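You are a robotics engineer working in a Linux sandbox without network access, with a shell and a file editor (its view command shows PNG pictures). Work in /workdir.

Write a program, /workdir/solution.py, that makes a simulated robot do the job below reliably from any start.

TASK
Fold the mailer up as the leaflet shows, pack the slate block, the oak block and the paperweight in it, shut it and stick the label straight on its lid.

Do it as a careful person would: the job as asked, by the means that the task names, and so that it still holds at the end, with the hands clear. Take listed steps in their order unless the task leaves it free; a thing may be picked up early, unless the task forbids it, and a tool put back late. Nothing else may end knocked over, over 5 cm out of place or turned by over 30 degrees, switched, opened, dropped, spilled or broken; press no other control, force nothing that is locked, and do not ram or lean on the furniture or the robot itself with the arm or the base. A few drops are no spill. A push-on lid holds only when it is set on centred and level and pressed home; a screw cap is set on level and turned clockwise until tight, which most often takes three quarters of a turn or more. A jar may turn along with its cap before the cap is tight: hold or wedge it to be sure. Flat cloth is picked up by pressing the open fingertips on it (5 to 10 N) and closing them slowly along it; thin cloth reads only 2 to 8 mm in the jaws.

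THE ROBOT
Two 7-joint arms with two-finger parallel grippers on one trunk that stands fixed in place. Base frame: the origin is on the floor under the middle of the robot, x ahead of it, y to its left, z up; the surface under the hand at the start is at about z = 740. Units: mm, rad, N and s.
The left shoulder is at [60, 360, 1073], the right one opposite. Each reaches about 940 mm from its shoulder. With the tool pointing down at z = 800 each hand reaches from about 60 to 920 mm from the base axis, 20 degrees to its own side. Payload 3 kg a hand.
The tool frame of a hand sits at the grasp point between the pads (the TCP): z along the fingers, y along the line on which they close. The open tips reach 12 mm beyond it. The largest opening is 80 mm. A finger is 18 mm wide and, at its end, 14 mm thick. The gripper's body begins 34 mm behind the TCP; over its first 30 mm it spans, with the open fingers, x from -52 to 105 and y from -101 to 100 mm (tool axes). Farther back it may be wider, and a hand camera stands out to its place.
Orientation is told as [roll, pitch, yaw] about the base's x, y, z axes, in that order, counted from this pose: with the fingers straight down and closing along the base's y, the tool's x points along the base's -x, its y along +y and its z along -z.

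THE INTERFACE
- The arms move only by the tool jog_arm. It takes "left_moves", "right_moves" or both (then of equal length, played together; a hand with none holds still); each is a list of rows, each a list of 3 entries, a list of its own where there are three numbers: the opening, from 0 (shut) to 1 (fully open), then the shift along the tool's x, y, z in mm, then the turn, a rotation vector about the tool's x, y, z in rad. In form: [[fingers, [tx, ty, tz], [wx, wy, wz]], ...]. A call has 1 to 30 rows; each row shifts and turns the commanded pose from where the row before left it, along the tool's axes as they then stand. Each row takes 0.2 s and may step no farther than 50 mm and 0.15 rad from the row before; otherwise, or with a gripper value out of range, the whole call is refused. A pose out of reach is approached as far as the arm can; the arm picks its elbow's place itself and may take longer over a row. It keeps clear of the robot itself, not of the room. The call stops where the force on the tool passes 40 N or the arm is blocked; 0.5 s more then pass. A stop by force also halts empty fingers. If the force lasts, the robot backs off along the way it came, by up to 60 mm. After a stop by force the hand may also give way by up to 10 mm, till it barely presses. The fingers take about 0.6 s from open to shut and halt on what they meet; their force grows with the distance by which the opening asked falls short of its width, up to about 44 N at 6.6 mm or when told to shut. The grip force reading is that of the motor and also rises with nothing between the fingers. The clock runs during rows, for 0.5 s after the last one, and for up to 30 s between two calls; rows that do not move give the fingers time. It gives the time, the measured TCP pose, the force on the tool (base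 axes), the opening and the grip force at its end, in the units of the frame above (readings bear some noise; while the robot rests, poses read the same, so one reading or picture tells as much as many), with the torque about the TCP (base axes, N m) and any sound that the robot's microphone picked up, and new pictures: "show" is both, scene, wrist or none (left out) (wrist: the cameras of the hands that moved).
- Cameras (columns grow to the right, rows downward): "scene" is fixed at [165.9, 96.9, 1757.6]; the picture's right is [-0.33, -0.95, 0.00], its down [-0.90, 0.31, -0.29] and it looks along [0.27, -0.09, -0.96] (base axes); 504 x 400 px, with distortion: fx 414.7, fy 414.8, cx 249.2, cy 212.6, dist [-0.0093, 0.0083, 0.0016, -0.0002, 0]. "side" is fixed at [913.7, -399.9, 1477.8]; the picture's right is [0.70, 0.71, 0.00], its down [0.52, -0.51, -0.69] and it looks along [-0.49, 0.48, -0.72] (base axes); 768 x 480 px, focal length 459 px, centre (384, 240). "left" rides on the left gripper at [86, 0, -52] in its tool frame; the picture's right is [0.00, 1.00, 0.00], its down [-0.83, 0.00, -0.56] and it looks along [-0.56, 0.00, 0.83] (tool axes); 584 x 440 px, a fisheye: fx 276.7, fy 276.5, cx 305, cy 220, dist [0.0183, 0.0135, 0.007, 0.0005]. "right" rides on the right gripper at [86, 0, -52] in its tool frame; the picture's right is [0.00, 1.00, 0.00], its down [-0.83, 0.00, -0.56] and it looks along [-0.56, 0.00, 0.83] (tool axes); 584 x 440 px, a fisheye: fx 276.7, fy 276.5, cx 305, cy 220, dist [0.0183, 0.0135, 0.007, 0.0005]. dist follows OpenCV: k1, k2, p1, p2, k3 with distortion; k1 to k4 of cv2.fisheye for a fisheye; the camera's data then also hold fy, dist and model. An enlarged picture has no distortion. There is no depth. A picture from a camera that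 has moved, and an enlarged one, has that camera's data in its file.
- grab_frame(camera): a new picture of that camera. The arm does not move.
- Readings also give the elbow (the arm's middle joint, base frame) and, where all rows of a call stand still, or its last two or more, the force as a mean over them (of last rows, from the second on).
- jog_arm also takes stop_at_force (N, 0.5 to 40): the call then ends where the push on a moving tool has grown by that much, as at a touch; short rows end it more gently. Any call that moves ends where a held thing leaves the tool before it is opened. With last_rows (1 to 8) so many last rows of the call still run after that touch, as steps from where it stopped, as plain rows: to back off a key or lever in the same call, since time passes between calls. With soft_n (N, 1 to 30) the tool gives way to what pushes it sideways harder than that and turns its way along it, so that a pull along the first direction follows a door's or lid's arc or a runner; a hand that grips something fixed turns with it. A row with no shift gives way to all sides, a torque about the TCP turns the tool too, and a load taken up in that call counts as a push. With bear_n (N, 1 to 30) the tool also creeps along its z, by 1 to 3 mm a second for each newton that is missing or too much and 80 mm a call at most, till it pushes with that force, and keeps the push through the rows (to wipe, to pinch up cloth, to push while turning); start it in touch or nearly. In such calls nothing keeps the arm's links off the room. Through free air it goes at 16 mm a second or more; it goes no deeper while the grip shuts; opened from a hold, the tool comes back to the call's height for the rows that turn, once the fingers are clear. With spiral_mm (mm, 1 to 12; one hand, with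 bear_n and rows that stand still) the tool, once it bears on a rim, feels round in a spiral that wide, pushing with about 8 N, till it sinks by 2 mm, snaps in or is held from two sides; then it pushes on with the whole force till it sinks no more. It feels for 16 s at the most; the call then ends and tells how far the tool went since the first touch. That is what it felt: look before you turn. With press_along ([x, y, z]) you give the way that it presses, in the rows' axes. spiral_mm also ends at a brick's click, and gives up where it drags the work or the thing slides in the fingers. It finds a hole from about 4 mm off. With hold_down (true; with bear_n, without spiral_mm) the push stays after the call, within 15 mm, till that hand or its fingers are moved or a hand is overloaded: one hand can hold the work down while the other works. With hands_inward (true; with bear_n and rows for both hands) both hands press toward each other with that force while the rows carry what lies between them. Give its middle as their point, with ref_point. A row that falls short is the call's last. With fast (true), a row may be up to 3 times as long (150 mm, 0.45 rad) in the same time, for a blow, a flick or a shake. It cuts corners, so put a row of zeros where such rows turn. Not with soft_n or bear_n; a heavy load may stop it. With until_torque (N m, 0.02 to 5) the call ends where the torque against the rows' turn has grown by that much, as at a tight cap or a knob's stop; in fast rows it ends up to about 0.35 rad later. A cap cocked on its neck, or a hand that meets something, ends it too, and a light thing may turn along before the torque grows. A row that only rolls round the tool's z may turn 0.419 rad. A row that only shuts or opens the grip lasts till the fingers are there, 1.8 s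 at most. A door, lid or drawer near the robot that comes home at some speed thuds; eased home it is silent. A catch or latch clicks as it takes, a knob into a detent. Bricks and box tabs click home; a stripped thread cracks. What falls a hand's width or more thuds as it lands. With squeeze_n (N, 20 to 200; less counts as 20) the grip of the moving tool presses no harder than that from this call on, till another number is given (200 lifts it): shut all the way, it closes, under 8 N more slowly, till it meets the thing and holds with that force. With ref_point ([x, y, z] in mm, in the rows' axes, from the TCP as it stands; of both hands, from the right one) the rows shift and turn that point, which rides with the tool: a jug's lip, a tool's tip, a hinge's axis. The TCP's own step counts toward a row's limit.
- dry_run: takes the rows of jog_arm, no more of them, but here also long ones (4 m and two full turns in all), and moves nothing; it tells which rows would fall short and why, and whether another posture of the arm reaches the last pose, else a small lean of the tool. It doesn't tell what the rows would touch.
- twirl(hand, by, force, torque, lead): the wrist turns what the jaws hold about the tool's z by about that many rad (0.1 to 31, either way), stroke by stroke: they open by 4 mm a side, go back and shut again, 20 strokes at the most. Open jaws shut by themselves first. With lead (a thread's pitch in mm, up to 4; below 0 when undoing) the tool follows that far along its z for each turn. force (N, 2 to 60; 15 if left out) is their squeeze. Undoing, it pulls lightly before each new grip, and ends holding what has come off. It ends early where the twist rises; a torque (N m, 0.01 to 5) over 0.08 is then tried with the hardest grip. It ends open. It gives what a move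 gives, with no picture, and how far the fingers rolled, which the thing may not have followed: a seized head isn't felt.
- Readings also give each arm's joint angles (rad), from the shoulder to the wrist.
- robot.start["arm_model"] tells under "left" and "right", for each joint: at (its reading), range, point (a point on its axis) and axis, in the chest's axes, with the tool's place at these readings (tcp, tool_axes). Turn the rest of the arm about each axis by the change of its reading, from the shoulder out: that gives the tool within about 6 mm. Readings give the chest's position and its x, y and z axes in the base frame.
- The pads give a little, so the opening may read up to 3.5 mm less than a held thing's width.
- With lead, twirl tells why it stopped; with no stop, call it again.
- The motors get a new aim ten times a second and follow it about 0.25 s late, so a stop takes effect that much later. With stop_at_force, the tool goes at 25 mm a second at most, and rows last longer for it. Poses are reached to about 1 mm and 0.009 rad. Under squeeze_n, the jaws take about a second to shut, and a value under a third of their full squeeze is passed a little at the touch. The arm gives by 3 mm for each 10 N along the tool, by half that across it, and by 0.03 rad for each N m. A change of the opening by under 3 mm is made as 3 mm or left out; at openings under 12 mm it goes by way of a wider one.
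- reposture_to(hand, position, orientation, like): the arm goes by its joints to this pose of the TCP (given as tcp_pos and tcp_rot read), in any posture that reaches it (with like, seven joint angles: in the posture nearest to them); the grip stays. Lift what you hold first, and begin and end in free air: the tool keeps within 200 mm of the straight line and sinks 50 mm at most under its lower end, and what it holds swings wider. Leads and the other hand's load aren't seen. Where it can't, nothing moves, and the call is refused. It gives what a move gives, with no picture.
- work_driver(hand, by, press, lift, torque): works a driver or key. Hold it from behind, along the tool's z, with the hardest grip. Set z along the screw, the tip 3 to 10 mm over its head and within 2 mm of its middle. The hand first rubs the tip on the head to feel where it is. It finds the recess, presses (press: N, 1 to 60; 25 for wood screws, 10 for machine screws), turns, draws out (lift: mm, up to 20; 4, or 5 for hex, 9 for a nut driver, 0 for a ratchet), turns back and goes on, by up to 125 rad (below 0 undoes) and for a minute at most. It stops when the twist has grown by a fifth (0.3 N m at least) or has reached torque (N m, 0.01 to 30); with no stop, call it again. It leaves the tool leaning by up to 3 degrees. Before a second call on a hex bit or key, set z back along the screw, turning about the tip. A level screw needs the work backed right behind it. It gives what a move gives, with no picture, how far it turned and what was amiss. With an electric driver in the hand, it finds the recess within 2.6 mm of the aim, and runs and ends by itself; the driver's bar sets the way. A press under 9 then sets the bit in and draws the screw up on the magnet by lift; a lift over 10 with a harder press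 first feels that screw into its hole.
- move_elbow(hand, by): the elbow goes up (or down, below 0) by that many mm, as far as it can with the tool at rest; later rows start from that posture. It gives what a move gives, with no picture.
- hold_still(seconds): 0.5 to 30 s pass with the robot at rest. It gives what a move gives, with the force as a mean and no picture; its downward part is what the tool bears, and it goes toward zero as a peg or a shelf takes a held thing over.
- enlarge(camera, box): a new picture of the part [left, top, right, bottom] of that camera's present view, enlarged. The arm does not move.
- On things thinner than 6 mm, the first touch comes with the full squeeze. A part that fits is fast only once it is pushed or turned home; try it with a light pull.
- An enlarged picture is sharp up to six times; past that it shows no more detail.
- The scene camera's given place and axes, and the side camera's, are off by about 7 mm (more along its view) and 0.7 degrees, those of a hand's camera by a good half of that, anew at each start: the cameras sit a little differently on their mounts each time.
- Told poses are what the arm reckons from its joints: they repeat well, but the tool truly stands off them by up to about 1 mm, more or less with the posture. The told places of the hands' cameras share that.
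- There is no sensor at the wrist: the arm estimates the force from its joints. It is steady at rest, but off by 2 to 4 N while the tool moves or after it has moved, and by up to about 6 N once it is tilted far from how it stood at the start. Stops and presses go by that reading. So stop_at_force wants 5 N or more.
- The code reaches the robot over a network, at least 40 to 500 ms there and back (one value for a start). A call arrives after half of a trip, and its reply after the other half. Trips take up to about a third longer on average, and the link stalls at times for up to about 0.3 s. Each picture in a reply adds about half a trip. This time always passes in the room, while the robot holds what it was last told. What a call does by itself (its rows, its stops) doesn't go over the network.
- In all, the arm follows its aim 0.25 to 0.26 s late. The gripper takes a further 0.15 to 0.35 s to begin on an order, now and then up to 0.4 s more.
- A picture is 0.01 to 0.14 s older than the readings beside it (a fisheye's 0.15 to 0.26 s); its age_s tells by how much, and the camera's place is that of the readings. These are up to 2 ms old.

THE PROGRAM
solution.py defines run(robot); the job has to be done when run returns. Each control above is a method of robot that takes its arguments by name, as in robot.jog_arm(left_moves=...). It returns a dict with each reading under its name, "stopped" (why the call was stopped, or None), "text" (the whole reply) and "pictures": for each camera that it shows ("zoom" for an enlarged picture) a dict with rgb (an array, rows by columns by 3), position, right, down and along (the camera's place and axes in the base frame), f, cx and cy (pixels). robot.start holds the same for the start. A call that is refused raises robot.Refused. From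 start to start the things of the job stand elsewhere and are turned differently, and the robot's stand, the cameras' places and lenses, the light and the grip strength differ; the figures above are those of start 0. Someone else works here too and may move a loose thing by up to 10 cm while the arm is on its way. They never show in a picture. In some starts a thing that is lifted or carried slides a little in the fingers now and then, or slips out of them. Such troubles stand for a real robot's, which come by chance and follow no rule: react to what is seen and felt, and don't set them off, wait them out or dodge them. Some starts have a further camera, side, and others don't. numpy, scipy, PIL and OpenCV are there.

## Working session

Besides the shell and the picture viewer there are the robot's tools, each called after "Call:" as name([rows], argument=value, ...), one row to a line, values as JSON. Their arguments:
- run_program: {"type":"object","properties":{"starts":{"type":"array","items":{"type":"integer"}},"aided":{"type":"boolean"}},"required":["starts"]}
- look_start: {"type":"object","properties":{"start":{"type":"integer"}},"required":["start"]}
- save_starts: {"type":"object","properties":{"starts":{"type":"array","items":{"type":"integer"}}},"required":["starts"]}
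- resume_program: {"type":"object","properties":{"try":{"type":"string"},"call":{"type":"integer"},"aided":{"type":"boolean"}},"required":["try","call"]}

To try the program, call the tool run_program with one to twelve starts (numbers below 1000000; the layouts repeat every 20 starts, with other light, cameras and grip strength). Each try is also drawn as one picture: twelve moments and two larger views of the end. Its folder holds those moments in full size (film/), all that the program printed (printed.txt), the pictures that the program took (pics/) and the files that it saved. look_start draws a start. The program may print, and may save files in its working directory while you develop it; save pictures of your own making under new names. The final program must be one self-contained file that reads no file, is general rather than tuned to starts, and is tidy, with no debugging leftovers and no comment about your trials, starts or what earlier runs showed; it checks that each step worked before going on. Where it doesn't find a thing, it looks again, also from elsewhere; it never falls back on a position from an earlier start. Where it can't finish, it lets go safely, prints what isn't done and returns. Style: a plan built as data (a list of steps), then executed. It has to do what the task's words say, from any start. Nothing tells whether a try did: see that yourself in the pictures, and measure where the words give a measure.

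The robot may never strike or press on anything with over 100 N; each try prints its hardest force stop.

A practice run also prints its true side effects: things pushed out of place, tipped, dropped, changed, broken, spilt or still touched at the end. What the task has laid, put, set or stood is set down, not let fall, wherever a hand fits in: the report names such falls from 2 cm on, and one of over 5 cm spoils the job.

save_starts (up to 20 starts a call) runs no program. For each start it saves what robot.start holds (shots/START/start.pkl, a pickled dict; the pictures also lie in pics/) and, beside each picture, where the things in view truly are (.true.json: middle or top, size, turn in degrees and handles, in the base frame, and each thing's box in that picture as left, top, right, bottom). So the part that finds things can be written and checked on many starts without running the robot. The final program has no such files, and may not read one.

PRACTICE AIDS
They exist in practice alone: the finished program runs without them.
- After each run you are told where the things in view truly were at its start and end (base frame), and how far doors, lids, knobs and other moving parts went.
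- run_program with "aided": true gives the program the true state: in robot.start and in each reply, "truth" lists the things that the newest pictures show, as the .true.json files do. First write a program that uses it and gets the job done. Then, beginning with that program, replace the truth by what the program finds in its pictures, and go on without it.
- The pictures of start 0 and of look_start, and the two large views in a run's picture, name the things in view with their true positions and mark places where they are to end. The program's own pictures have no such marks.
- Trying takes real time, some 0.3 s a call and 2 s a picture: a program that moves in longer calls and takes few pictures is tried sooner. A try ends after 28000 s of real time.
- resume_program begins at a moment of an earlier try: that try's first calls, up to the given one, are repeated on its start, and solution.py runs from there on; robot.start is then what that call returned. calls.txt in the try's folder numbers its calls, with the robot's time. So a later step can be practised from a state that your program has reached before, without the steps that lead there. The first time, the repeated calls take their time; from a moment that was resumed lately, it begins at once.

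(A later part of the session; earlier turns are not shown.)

```bash
cd /workdir; ls; wc -l src/*; cat final.sh; cat dev.sh; uptime
```

```text
__pycache__
aid.sh
chk.py
dev.sh
exp.sh
fake.py
fakeall.sh
final.sh
kin.py
lib.py
log.txt
old
pics
runs
shots
solution.py
src
start0
tmp
vis0.py
   285 src/10_geo.py
   153 src/15_model.py
   149 src/20_steps.py
    71 src/25_arms.py
   262 src/30_vision.py
   272 src/35_eyes.py
   364 src/40_folds.py
   143 src/45_pack.py
   302 src/50_plan.py
   157 src/60_job.py
  2158 total
#!/bin/bash
cd /workdir; cat src/[1-6]*.py > solution.py
#!/bin/bash
cd /workdir; cat src/[1-6]*.py tmp/dev4.py tmp/model.py "$@" > solution.py
 08:38:19 up 17:38,  0 users,  load average: 0.10, 0.06, 0.01
```

```bash
cd /workdir; cat src/50_plan.py
```

```text
# ================================================================ the job, as a list of tasks

# A task's build(world, **way) gives its steps; its leeway is how much nearer to the fixtures it has to take the hands (mm).
# A stage is done in one place, best near its site: x, and y from the bench.
Task = namedtuple('Task', 'name done build ways result leeway', defaults=[0])
Stage = namedtuple('Stage', 'site tasks')
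Plan = namedtuple('Plan', 'name way margin steps postures reach outcome')


def fold(name, done, build, ways, result):
    def in_place(world, side, **way):
        return [Within(world.mailer.seen_from(side)), *build(mirrored_angles(world.angles, side), **way)]
    return Task(name, done, in_place, ways, lambda world: world.folded(result))


def past(least, *panels):
    return lambda world: all(world.angles[panel] >= least for panel in panels)


def at_end(*ends):
    """The hand on the side of that end works there, and the other one holds."""
    return [dict(side=end, holder=HANDS[end < 0], worker=HANDS[end > 0]) for end in ends]


def any_way(**choices):
    return [dict(side=side, holder=holder, worker=worker, **dict(zip(choices, values)))
            for values in product(*choices.values()) for side in (1, -1) for holder, worker in (HANDS, HANDS[::-1])]


def grasps(*cameras):
    return [dict(hand=hand, camera=camera, height=height) for height in CARRY for hand in HANDS[::-1] for camera in cameras]


def side_wall(name, end):
    def with_ears_in(world):
        """Folding its ear pushes a loose back wall outward."""
        return world.folded({**dict.fromkeys(ears, 87), 'back': world.angles['back'] if world.latched else 64})

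    ears, outer = [('front ear', end), ('back ear', end)], ('outer', end)
    ears_in = fold(f'fold the {name} ears in', lambda world: past(68, *ears)(world) or past(22, outer)(world), fold_ears, at_end(end), {})
    roll = fold(f'roll the {name} side in', lambda world: world.locked(end), roll_side, at_end(end), {})
    return [ears_in._replace(result=with_ears_in),
            fold(f'raise the {name} side', past(22, outer), raise_side, at_end(end), {outer: 38}),
            roll._replace(result=lambda world: world.with_latched(end))]


def packing(name):
    def without(world):
        return replace(world, blocks={other: place for other, place in world.blocks.items() if other != name})
    return Task(f'pack the {name}', lambda world: name not in world.blocks, partial(pack_block, name=name), grasps(0, 180), without)


WINGS = ('wing', 1), ('wing', -1)

JOB = [
    Stage(None, [
        fold('loosen the front wall', past(7, 'front'), loosen_front, any_way(turn=(0, 25, -25)), {'front': 14}),
        fold('raise the front wall', past(68, 'front'), raise_front, any_way(turn=(0, 25), skew=(1, -1)), {'front': 82})]),
    Stage((460, 350), [
        fold('raise the back wall', past(55, 'back'), raise_back, at_end(1, -1), {'back': 78})]),
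    Stage((475, 425), side_wall('right', 1)),
    Stage((490, 385), side_wall('left', -1)),
    Stage((490, 385), [
        *map(packing, BLOCKS),
        fold('crease the tuck', past(25, 'tuck'), crease_tuck,
             [dict(side=1, holder='right', worker='left'), dict(side=-1, holder='left', worker='right')], {'tuck': 42}),
        fold('crease the lid', past(17, 'lid'), crease_lid,
             [dict(side=1, worker='left'), dict(side=-1, worker='right')], {'lid': 35, 'tuck': 36}),
        fold('crease the left wing', past(20, WINGS[1]), crease_wing, at_end(-1), {WINGS[1]: 34, 'lid': 28}),
        fold('crease the right wing', past(20, WINGS[0]), crease_wing, at_end(1), {WINGS[0]: 34, 'lid': 26}),
        fold('put the wings in', past(75, *WINGS), put_wings_in, at_end(1), {**dict.fromkeys(WINGS, 88), 'lid': 39, 'tuck': 40}),
        fold('shut the lid', past(85, 'lid'), shut_lid, at_end(-1, 1), {'lid': 91, 'tuck': 90}),
        Task('lay the label on', lambda world: world.label, stick_label,
             any_way(steep=(0, 18), slew=(0, 22, -22, 45, -45), skew=(25, 45, 0)),
             lambda world: replace(world, label=world.mailer, peeled=None), leeway=8),
        Task('press the label down', lambda world: world.label and world.pressed, press_label,
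             [dict(hand=hand, bearing=bearing) for bearing in (-90, -65, -115, 90, 65, 115) for hand in HANDS],
             lambda world: replace(world, pressed=True))]),
]


# ================================================================ choosing where and how to do a task

def lookout(hand, target, roll=0):
    """A pose, clear of the work, from which the hand's camera sees the target."""
    position = REST[hand][0]
    away = position[:2] - (target.x, target.y)
    bearing = np.degrees(np.arctan2(away[1], away[0]))
    slant = np.degrees(np.arctan2(np.linalg.norm(away) + 86, position[2] + 30))
    return position, attitude(bearing + roll, max(0, slant - 27), bearing), FULL


MARGINS, COSTS = (-60, 4, 16), (332, 12, 0)     # what it counts against a site that a task there has so small a margin (mm)


def shortfall(plans):
    return sum(np.interp(plan.margin, MARGINS, COSTS) for plan in plans)


class Planner:
    GOOD = 20.      # a margin, in mm, that leaves nothing to be wished

    def __init__(self, arms, linkages):
        self.arms, self.linkages = arms, linkages
        self.accepted = {}          # for each run of tasks, by its last, the shortfall at the best site that was found
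        self.chosen = {}            # for each task, its site and how many tasks are to be done there
        self.known = {}             # for each task, the best way last found and its margin
        self.refusals = Counter()   # for each task, how often it has ruled out a site
        self.regrasped = Counter()  # for each block, how often it was set down anew for a better grasp
        self.failures = []          # task, way and where the mailer stood
        self.stuck = ()             # the blocks that cannot be moved aside from where the mailer stands

    def distrust(self, plan, world):
        self.failures.append((plan.name, plan.way, world.mailer))
        self.chosen.clear()

    def obstacles(self, world, outcome):
        return world.fixtures() + [block_box(name, place) for name, place in world.blocks.items()
                                   if name in self.stuck and outcome.blocks.get(name) is place]

    def rehearse(self, world, task, way, at_least):
        outcome = task.result(world)
        steps = task.build(world, **way)
        used = {step.hand for step in steps if isinstance(step, Reach)}
        steps += [Expect(outcome), Within(BASE), *[Reach(hand, lookout(hand, outcome.mailer), HIGH) for hand in HANDS if hand in used]]
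        failed = sum((name, tried) == (task.name, str(way)) and site.distance(world.mailer) < 40 for name, tried, site in self.failures)
        rehearsal, fixtures, doubt = Rehearsal(steps, self.arms.aim), world.fixtures(), 10 * failed + way.get('height', 0) / 40 + way.get('steep', 0) / 1.3
        (reach, aloof), cloud = rehearsal.hand_balls(), cKDTree(world.mailer.points(mailer_points(world.angles)))
        margin, postures = min(clearance(reach, self.obstacles(world, outcome)) + task.leeway, self.GOOD + 5), None
        if aloof.any():
            spare = cloud_clearance(reach[aloof], cloud) + 6
            margin = min(margin, spare, 3 * spare)      # the empty mailer tips over at a touch
        if margin - doubt > at_least:
            arm_margin, postures = rehearsal.choose(self.linkages, self.arms.joints(), fixtures, cloud, at_least + doubt)
            margin = min(margin, arm_margin)
        return Plan(task.name, str(way), margin - doubt, steps, postures, reach, outcome)

    def best_way(self, world, task, at_least=-60.):
        """The first way of doing a task that keeps a good margin, or else the best one; None if none is above `at_least`.
        The way that was best before is tried first, and is kept if what limits it has not changed."""
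        best, (known_way, known_margin) = None, self.known.get(task.name, (None, np.inf))
        for way in sorted(task.ways, key=lambda way: str(way) != known_way):
            plan = self.rehearse(world, task, way, at_least)
            if plan.postures and plan.margin > at_least:
                best, at_least = plan, plan.margin + 1
                self.known[task.name] = plan.way, plan.margin
            if plan.way == known_way and abs(plan.margin - known_margin) < .1 or best and best.margin > self.GOOD + 3:
                break
        return best

    def all_in_turn(self, world, tasks, allowed):
        """Plans for these tasks, or None if their shortfall is more than is allowed. Those that were tight before are tried first."""
        worlds, plans = [world], {}
        for task in tasks:
            worlds.append(task.result(worlds[-1]))
        for task, before in sorted(zip(tasks, worlds), key=lambda pair: -self.refusals[pair[0].name]):
            at_least = np.interp(allowed - shortfall(plans.values()), COSTS[::-1], MARGINS[::-1])
            plan = plans[task.name] = self.best_way(before, task, at_least)
            if not plan:
                self.refusals[task.name] += 1
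                return None
        return [plans[task.name] for task in tasks]

    def free_room(self, world, places):
        """The least room round the mailer in these places, where its floor has to be on the table."""
        points, floor = mailer_points(world.angles), np.c_[rectangle(186, 103), np.zeros(4)]
        outline = np.vstack([place.points(points) for place in places])
        nearest = min(place.points(floor)[:, 0].min() for place in places)
        return min(clearance(as_balls(outline), self.obstacles(world, world)), nearest - world.edge)

    def sites(self, world, stage):
        """Places with room for the mailer: close together near the stage's site, and sparser further off."""
        x, y = max(stage.site[0], world.edge + 75), world.bench + stage.site[1]
        offsets = sorted(product(range(-120, 151, 30), range(-180, 91, 30), range(-24, 25, 12)),
                         key=lambda offset: np.linalg.norm(np.multiply(offset, (1, 1.2, 5))))
        sites = [Place(x + dx, y + dy, turn - 90) for dx, dy, turn in offsets]
        sites = [site for site in sites if self.free_room(world, [site]) > 15]
        return (sites[:30] + sites[30::3])[:100]

    def route(self, world, goal):
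        """Places through which the mailer can be drawn to the goal."""
        def through(*places):
            legs = zip(places, places[1:])
            return [a.towards(b, share) for a, b in legs
                    for share in np.linspace(0, 1, 2 + int(max(a.distance(b) / 25, abs(a.turn_to(b)) / 7)))[1:]]

        start = world.mailer
        needed = min(15, self.free_room(world, [start]) - 1)
        ways = [through(start, goal)]
        if self.free_room(world, ways[0]) < needed:
            middle = start.towards(goal, .5)
            ways += [through(start, Place(middle.x + dx, middle.y + dy, start.towards(goal, share).yaw), goal)
                     for dx, dy, share in product(range(-100, 101, 50), range(-100, 101, 50), (0, .5, 1))]
        return max(ways, key=lambda way: min(self.free_room(world, way), needed) - .1 * len(way))

    def sliding(self, world, way):
        ways = [dict(side=side, holder=holder) for side, holder in ((1, 'left'), (-1, 'right'), (1, 'right'), (-1, 'left'))]
        return self.best_way(world, Task('slide the mailer', None, partial(slide, way=way), ways, lambda before: replace(before, mailer=way[-1])))

    def best_site(self, world, stage, tasks):
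        """Where these tasks can best be done in turn, and their least margin there."""
        site, plans = world.mailer, self.all_in_turn(world, tasks, COSTS[0])
        least = shortfall(plans) + max(0, -self.free_room(world, [site])) if plans else COSTS[0]
        if least > self.accepted.get(tasks[-1].name, 0) + 10:
            least -= 8
            for tried, other in enumerate(self.sites(world, stage)):
                if least <= .4 * tried:
                    break
                there = self.all_in_turn(replace(world, mailer=other), tasks, least)
                sliding = there and self.sliding(world, self.route(world, other))
                if sliding and shortfall([sliding, *there]) < least:
                    site, plans, least = other, there, shortfall([sliding, *there])
            self.accepted[tasks[-1].name] = least
        return site, min(plan.margin for plan in plans) if plans else MARGINS[0]

    def choose_site(self, world, stage, tasks):
        """Where the mailer is to stand for the first of these tasks and, if one place serves them all, for the others; and their plans there."""
        def is_movable(state):
            return stage.site and state.angles['lid'] < 15

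        name = tasks[0].name
        if is_movable(world) and name not in self.chosen:
            site, margin = self.best_site(world, stage, tasks)
            if margin < MARGINS[1] and len(tasks) > 1 and is_movable(tasks[0].result(world)):
                tasks = tasks[:1]
                site = self.best_site(world, stage, tasks)[0]
            self.chosen[name] = site, len(tasks)
        site, count = self.chosen[name] if is_movable(world) else (world.mailer, 1)
        if site.distance(world.mailer) < 8 and abs(site.turn_to(world.mailer)) < 4:
            site = world.mailer
        there = replace(world, mailer=site)
        return site, self.all_in_turn(there, tasks[:count], COSTS[0]) or self.all_in_turn(there, tasks[:1], COSTS[0])

    @staticmethod
    def room_for(world, places, plans):
        """Balls that cover the room which the mailer and the hands need close above the table."""
        points = mailer_points(world.angles)
        balls = np.vstack([np.empty((0, 4))] + [as_balls(place.points(points)) for place in places]
                          + [plan.reach for plan in plans if len(plan.outcome.blocks) == len(world.blocks)])
        return balls[balls[:, 2] - balls[:, 3] < TABLE + 35]

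    def parking(self, world, name, needed, wanted):
        """A plan that takes a block out of the room that is needed next and, if it can, of that wanted later."""
        def stretch(points, shoulder):
            return np.maximum(0, abs(np.linalg.norm(points[..., :2] - shoulder, axis=-1) - 560) - 180)

        others, here = [block_box(*other) for other in world.blocks.items() if other[0] != name], world.blocks[name].origin
        spots = level_grid(np.arange(world.edge + 55, world.leaflet.x, 25), world.bench + np.arange(60, TABLE_WIDTH, 25), 10).reshape(-1, 3)
        balls = np.c_[spots, np.full(len(spots), 40)][:, None]
        spots, balls = (values[(gap(balls, needed) > 15) & (clearance(balls, others) > 0)] for values in (spots, balls))
        merits = (np.clip(gap(balls, wanted), -10, 25) + 3 * np.minimum(clearance(balls, others), 25)
                  + 1.5 * np.minimum(clearance(balls, world.fixtures()), 85) - .1 * np.linalg.norm(spots - here, axis=1)
                  + .3 * np.minimum(np.linalg.norm(spots - world.mailer.origin, axis=1), 330)
                  - .6 * np.minimum(*[stretch(spots, shoulder) + stretch(here, shoulder) for shoulder in ((60, -360), (60, 360))]))
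        best = None
        for tried in range(min(16, len(spots))):
            point = spots[merits.argmax()]
            merits -= np.interp(np.linalg.norm(spots - point, axis=1), [0, 10, 100], [999, 30, 0])
            for camera, spot in product((0, 90), turned_about(point, (0, 90))):
                task = Task(f'move the {name} aside', None, partial(park_block, name=name, spot=spot), grasps(camera, camera + 180),
                            lambda before: replace(before, blocks={**before.blocks, name: spot}))
                best = self.best_way(world, task, best.margin + 2 if best else -20) or best
                if best and best.margin >= self.GOOD - 5 - tried:
                    return best
        return best

    def regrasping(self, world):
        """A plan that sets a block down anew if, where it lies, it is hard to take the way it is packed."""
        room = self.room_for(world, [world.mailer], [])
        for name in world.blocks:
            taking = self.best_way(world, Task(f'take the {name}', None, partial(take_block, name=name), grasps(0, 180), replace))
            margin = taking.margin if taking else MARGINS[0]
            plan = margin < 3 and self.regrasped[name] < 3 and self.parking(world, name, room, room)
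            if plan and plan.margin > margin + 8:
                self.regrasped[name] += 1
                return plan
        return None

    def next_plan(self, world, stage, stuck=()):
        """What to do next for this stage: clear a block away, slide the mailer, or its next task."""
        tasks, self.stuck = [task for task in stage.tasks if not task.done(world)], stuck
        regrasping = stage is JOB[-1] and not stuck and self.regrasping(world)
        if regrasping:
            return regrasping
        site, plans = self.choose_site(world, stage, tasks)
        way = [world.mailer]
        if plans and site is not world.mailer:
            way += self.route(world, site)
            plans.insert(0, self.sliding(world, way[1:]))
        if not plans or not plans[0]:
            return None
        needed = self.room_for(world, way if len(way) > 1 else [], plans if len(way) > 1 or not stage.site else plans[:1])
        for name, place in world.blocks.items():
            if name not in stuck and len(needed) and clearance(needed, [block_box(name, place)]) < (8 if len(way) == 1 else 14):
                parking = self.parking(world, name, needed, np.vstack([needed, self.room_for(world, way[-1:], plans)]))
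                if parking:
                    return parking
                self.chosen.clear()
                return self.next_plan(world, stage, (*stuck, name)) or plans[0]
        return plans[0]
```

```bash
cd /workdir; cat src/45_pack.py src/60_job.py
```

```text
# ================================================================ plans for the blocks and the label

CARRY = 60., 140., HIGH     # heights for carrying a block, the lowest that is clear being the best
OVER_WALLS, ON_RIMS = 104., 35.5    # heights of the hand when a block in it clears the walls, and when its palm lies on them

# The hand is too wide to let a block go nearer than 28 mm to a side wall, so the second one pushes the first aside.
# name: (how far the fingertips reach down its sides, where along the floor it goes down and then where it is left)
PACKING = {'slate block': (11, [-39]), 'oak block': (6, [18, -12]), 'paperweight': (12, [36])}


def gripped_size(name, camera):
    """The block's extent along the jaws' pads and between them."""
    return BLOCKS[name][:2] if camera % 180 == 0 else BLOCKS[name][1::-1]


def block_grasp(world, name, camera, depth):
    """The jaws astride the block, opened as far as its neighbours allow."""
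    place, R = world.blocks[name], attitude(camera)
    others = [block_box(*other) for other in world.blocks.items() if other[0] != name]
    for opening in np.minimum(gripped_size(name, camera)[1] + vec(24, 18, 12, 8), FULL):
        fingers = place.points([R @ (x, y * (opening / 2 + 14), -8) for x in (-9, 0, 9) for y in (-1, 1)])
        if clearance(as_balls(fingers), others) > 4:
            break
    return vec(0, 0, BLOCKS[name][2] + 12 - depth), R, opening


def carrying(place, name, camera):
    return Aloof(place, [(x, y, 6, 14) for x, y in rectangle(*np.subtract(gripped_size(name, camera), 24))])


def at_height(pose, z, opening=None):
    return vec(*pose[0][:2], z), pose[1], pose[2] if opening is None else opening


def set_block_down(hand, grasp, height):
    held = opened(grasp, 0)
    return [move(hand, [at_height(held, height), shifted(held, z=25)], 25), move(hand, shifted(held, z=9), 8), Touch(hand, held),
            move(hand, shifted(held, z=.5), 2), move(hand, shifted(grasp, z=.5), 2), move(hand, shifted(grasp, z=40), 15)]


def take_block(world, name, hand, camera, height, depth=13):
    place, grasp, width = world.blocks[name], block_grasp(world, name, camera, depth), gripped_size(name, camera)[1]
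    return [carrying(place, name, camera), Reach(hand, at_height(grasp, 140), HIGH), Call(lambda job: job.glance_at_block(hand, name)),
            move(hand, at_height(grasp, 45), 30), move(hand, grasp, 4), *grip(hand, grasp, width - 4, width + 2),
            PutBack(hand, [Within(place), *set_block_down(hand, grasp, height)]), move(hand, at_height(grasp, height, 0), 20)]


def half_way(place, camera, height, frame, goal):
    """A pose between the lifted block and its goal. It settles which way round the hand turns, should the block lie a little otherwise."""
    return part_way(frame.local_pose(place.pose((height * Z, attitude(camera), 0))), goal, .5)


def park_block(world, name, hand, camera, height, spot):
    grasp = block_grasp(world, name, camera, 13)
    return [*take_block(world, name, hand, camera, height), carrying(spot, name, camera),
            move(hand, half_way(world.blocks[name], camera, height, spot, at_height(grasp, height, 0)), 25), *set_block_down(hand, grasp, height)]


def pack_block(world, name, hand, camera, height):
    """Brings a block in from the front and lowers it as far as the hand goes in."""
    def over(x, z, opening=0, y=-6):
        return vec(x, y, z), attitude(-90), opening

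    def is_inside(job):
        """The palm lies on the rims or, a little higher, the block on one that lies askew."""
        if not -3 < job.offset[hand][2] < 16:
            raise Setback(f'the {name} did not go in')

    (depth, stops), place, parted = PACKING[name], world.blocks[name], BLOCKS[name][1] + 5
    (x, y, _), high = world.mailer.local(place.origin), max(height, OVER_WALLS)
    nearing = [over(x, height, y=min(y, -70)), over(np.clip(x, -200, 200), high, y=np.clip(y, -140, -70))]
    nearing.insert(0, half_way(place, camera, height, world.mailer, nearing[0]))
    entering = [over(stops[0], high, y=-70), over(stops[0], OVER_WALLS, y=-70), over(stops[0], OVER_WALLS)]
    putting_back = [move(hand, (nearing + entering)[::-1], 20), Within(place), *set_block_down(hand, block_grasp(world, name, camera, depth), height)]
    return [*take_block(world, name, hand, camera, height, depth), carrying(world.mailer, name, camera), move(hand, nearing, 25),
            Within(world.mailer), PutBack(hand, putting_back), move(hand, [*entering, over(stops[0], 68)], 20),
            move(hand, over(stops[0], ON_RIMS + 8), 5, stop_at_force=8), Touch(hand, over(stops[0], ON_RIMS)), Call(is_inside),
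            move(hand, [over(x, ON_RIMS + 1.5) for x in stops], 4), move(hand, over(stops[-1], ON_RIMS + 1.5, parted), 4),
            move(hand, over(stops[-1], 110, parted), 15)]


LABEL_PADS = rot(X, 45) @ attitude(0)


def peel_label(hand, R, steep):
    """The lower pad bends the label's free end up along its arc, so that the jaws can shut on it clear of the feeder.
    It starts well under that end, which it would otherwise push back."""
    def pad(y, z, opening=30 + 1.7 * steep):
        lower = rot(X, -steep) @ LABEL_PADS @ vec(0, finger_towards(LABEL_PADS, -Z) * opening / 2, -3)
        return vec(0, y - LABEL_LENGTH / 2, FEEDER_TOP + z) - lower, rot(X, -steep) @ R, opening

    under = 1.5 + .3 * steep
    arc = [pad(*at) for at in np.linspace((under + 1, 9, 30 + 1.7 * steep), (7 + .25 * steep, 18 + .1 * steep, 30), 6)]
    return [Reach(hand, pad(.5 * steep - 40, 70), 200), Call(lambda job: job.glance_at_label(hand)), move(hand, pad(-22, 30), 20),
            move(hand, [pad(-22, -5 - under / 2), pad(under, -5 - under / 2)], 8), move(hand, arc, 2), *grip(hand, arc[-1], 0, 1.5),
            move(hand, pad(40, 85, 0), 4), move(hand, pad(1.5 * steep, 150, 0), 15), Call(lambda job: job.check_feeder(hand))]


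def lay_label(hand, R, presser, x, bearing):
    """Lowers the label far end first, pins that end and lets the near end go."""
    def rising(slope):
        return rot(X, -slope) @ -Y

    def held(slope, length, opening=0):
        return far_end + length * rising(slope) + 3 * LABEL_PADS[:, 2], R, opening

    def lower(job):
        """The jaws take more of the label at one time than at another, so the pinning hand looks how far it hangs out of them."""
        surplus = job.eyes.label_end(presser, job.frame, far_end + aloft, -rising(49))
        if surplus is None:
            job.world = replace(job.world, peeled=None, feeder=NOWHERE)
            raise Mishap('the label is not in the jaws')
        job.move({hand: [shifted(held(49, 85 + surplus), z=aloft[2])]}, 8)
        job.move({hand: [held(slope, length + surplus) for slope, length in ((49, 85), (44, 85), (35, 84.5), (25, 83))]}, 4)
        job.offset[hand] = surplus * rising(18)

    far_end, aloft = vec(x, 42, 69.5), vec(0, 20, 18)
    pin, parted = tip_at(vec(x, 26, 69), -Z, attitude(bearing, 45, bearing), 16), shifted(held(18, 82, 16), 0, 5.6, 5.6)
    return [Reach(hand, shifted(held(49, 85), *aloft), 200), Reach(presser, shifted(backed(pin, 110), z=85), 200),
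            Call(lower), move(hand, held(18, 82), 4),
            move(presser, backed(pin, 40), 25), move(presser, shifted(pin, z=8), 8), *bear_down(presser, pin, 10),
            note(peeled=None), move(hand, parted, 4), move(hand, shifted(parted, y=-36), 2), move(hand, backed(shifted(parted, y=-40), 90), 15),
            let_up(presser, pin), move(presser, backed(pin, 120), 25)]


def stick_label(world, side, worker, holder, skew, slew, steep):
    """`skew` turns the pinning hand aside, `slew` and `steep` the carrying one, for the sake of their arms."""
    worker, side, slew = grasp = world.peeled or (worker, side, slew)
    R, holder = LABEL_PADS @ rot(Y, slew), HANDS[worker == 'left']
    peel = [] if world.peeled else [Aloof(world.feeder.seen_from(side), ()), *peel_label(worker, R, steep), note(peeled=grasp)]
    return [*peel, Within(world.mailer.seen_from(side)),
            *lay_label(worker, R, holder, 15 * side, 90 + skew * side * (1 if holder == 'left' else -1))]


def press_label(world, hand, bearing):
    dabs = [tip_at(vec(0, y, 68 + .03 * y), -Z, attitude(bearing, 10, bearing), 16) for y in (17, 1, -15, -31, 33)]
    return [Within(world.label), Reach(hand, shifted(dabs[0], z=25), HIGH),
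            *[step for dab in dabs for step in (move(hand, shifted(dab, z=7), 8), *bear_down(hand, dab, 9), move(hand, shifted(dab, z=7), 5))]]


REST = {'left': (vec(430, 320, 320), attitude(150), FULL), 'right': (vec(430, -290, 320), attitude(215), FULL)}


# ================================================================ carrying plans out

class Job:
    ATTEMPTS = 7

    def __init__(self, robot):
        self.arms = Arms(robot)
        self.linkages = {hand: Linkage(robot.start, hand) for hand in HANDS}
        self.planner, self.eyes = Planner(self.arms, self.linkages), Eyes(self.arms, self.linkages)
        self.world, self.frame, self.posture, self.put_backs = None, BASE, None, {}
        self.offset, self.tare = ({hand: np.zeros(3) for hand in HANDS} for _ in range(2))

    def undone(self):
        return [(stage, task) for stage in JOB for task in stage.tasks if not self.world or not task.done(self.world)]

    def work(self):
        """Looks, does the first task that is not yet done, and looks again, till none is left."""
        self.world, attempts, fewest = self.eyes.survey(self), Counter(), np.inf
        while self.undone():
            before, (stage, task), fewest = self.world, self.undone()[0], min(fewest, len(self.undone()))
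            plan = self.planner.next_plan(before, stage)
            if not plan or plan.margin < -30:
                raise Setback(f'found no safe way to {task.name}')
            attempts[fewest, task.name, plan.name] += 1
            if attempts[fewest, task.name, plan.name] > self.ATTEMPTS:
                raise Setback(f'could not {plan.name}')
            try:
                self.execute(plan.steps, plan.postures)
            except Setback as setback:
                if self.world is not plan.outcome and not isinstance(setback, Mishap):
                    self.planner.distrust(plan, before)
                self.let_go()
            self.go_to_lookouts(self.world)
            self.world = self.eyes.look(self, self.world, before if self.world is plan.outcome else plan.outcome)

    def execute(self, steps, postures=None):
        self.put_backs, self.arms.heard = {}, ''
        for index, step in enumerate(steps):
            self.posture = postures.get(index) if postures else None
            getattr(self, type(step).__name__.lower())(*step)

    def let_go(self):
        """Draws the empty hands back, sets down what the others hold, and draws them back too."""
        def withdraw(hand):
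            clear = self.arms.aim[hand]
            if not (self.world and self.world.carries_label(hand)):
                clear = opened(clear, max(clear[2], min(self.arms.width(hand) + 14, FULL)))
            for pose, speed in ((clear, 5), (backed(clear, 60), 10), (raised_to(backed(clear, 60), HIGH), 25)):
                self.arms.go({hand: [pose]}, speed)

        put_backs = self.put_backs
        for hand in sorted(HANDS, key=self.arms.holds):
            for attempt in range(4):
                with suppress(Setback):
                    if hand in put_backs and self.arms.holds(hand) and attempt < 2:
                        (self.frame, steps), self.offset[hand] = put_backs[hand], np.zeros(3)
                        self.execute(steps)
                    if self.arms.aim[hand][0][2] < TABLE + HIGH - 1:
                        withdraw(hand)
                    break

    def go_to_lookouts(self, world, roll=0):
        """A hand that cannot get to its lookout stays where it is."""
        for hand in HANDS:
            pose, (position, axes, _) = lookout(hand, world.mailer, roll), self.arms.aim[hand]
            if np.linalg.norm(position - BASE.points(pose[0])) > 20 or abs(axes - pose[1]).max() > .3:
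                steps = [Within(BASE), Reach(hand, opened(pose, 0) if world.carries_label(hand) else pose, HIGH)]
                postures = Rehearsal(steps, self.arms.aim).choose(self.linkages, self.arms.joints(), world.fixtures(), cKDTree([Z]))[1]
                with suppress(Setback):
                    self.execute(steps if postures else [], postures)

    # ------------------------------------------------------------ one method for each kind of step

    def within(self, place):
        self.frame = place

    def aloof(self, place, _load):
        self.frame = place

    def reach(self, hand, pose, height):
        goal, now = self.frame.pose(pose), self.arms.aim[hand]
        self.offset[hand] = np.zeros(3)
        if now[0][2] < TABLE + height - 1:
            self.arms.go({hand: [raised_to(now, height)]})
        start = raised_to(now, height), self.arms.joints()[hand]
        stops = [(self.linkages[hand].tool_pose(posture), posture) for posture in self.linkages[hand].stations(start[1], self.posture)]
        for before, stop in zip([start, *stops], [*stops, (raised_to(goal, height), self.posture)]):
            try:
                self.arms.swing(hand, *stop)
            except Setback:
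                self.arms.swing(hand, *before)
                raise
        if goal[0][2] < TABLE + height - 1 or abs(goal[2] - now[2]) > 1:
            easing = [shifted(goal, z=z) for z in (60, 35, 15, 0) if z == 0 or goal[0][2] + z < TABLE + height]
            self.arms.go({hand: [raised_to(goal, height), *easing]})

    def move(self, paths, speed, options=()):
        return self.arms.go({hand: [self.frame.pose(shifted(pose, *self.offset[hand])) for pose in path]
                             for hand, path in paths.items()}, speed, **dict(options))

    def touch(self, hand, pose):
        self.tare[hand] = self.push(hand)
        if not self.move({hand: [shifted(pose, z=-8)]}, 2.5, {'stop_at_force': 5}):
            raise Setback(f'the {hand} hand felt nothing under it')
        self.offset[hand][2] = self.frame.local(self.arms.pose(hand)[0])[2] - pose[0][2]

    def press(self, hand, force):
        for _ in range(4):
            lack = force - (self.push(hand) - self.tare[hand])
            if abs(lack).max() > 2.5:
                step = self.frame.axes @ np.clip(lack / (5, 5, 3), -5, 5)
                self.arms.go({hand: [shifted(self.arms.aim[hand], *step)]}, 2)

    def wait(self, seconds):
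        self.arms.call('hold_still', seconds=seconds)

    def call(self, function):
        function(self)

    def putback(self, hand, steps):
        self.put_backs[hand] = self.frame, steps

    def expect(self, world):
        self.world = world

    # ------------------------------------------------------------ for the steps that sense

    def push(self, hand):
        return self.arms.push(hand) @ self.frame.axes

    def glance_at_block(self, hand, name):
        """Looks at the block from just above it, and aims at where it is now."""
        seen = self.eyes.block_under(hand, name, self.frame)
        self.world = replace(self.world, blocks={**self.world.blocks, name: seen or NOWHERE})
        if not seen or seen.distance(self.frame) > 12 or abs(self.frame.turn_to(seen)) > 12:
            raise Mishap(f'the {name} is not where it was')
        self.frame = seen

    def glance_at_label(self, hand):
        seen = self.eyes.label_under(hand, self.frame)
        if not seen or seen.distance(self.frame) > 20 or abs(self.frame.turn_to(seen)) > 10:
            self.world = replace(self.world, feeder=NOWHERE)
            raise Mishap('the label is not where it was')
        self.frame = seen.seen_from(self.frame.side)

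    def check_feeder(self, hand):
        if self.eyes.label_under(hand, self.frame):
            raise Setback('the label stayed on the feeder')


def run(robot):
    job = Job(robot)
    try:
        job.work()
    except Setback as setback:
        job.let_go()
        print(f'Stopped: {setback}. Not done:', ', '.join(task.name for _, task in job.undone()))
```

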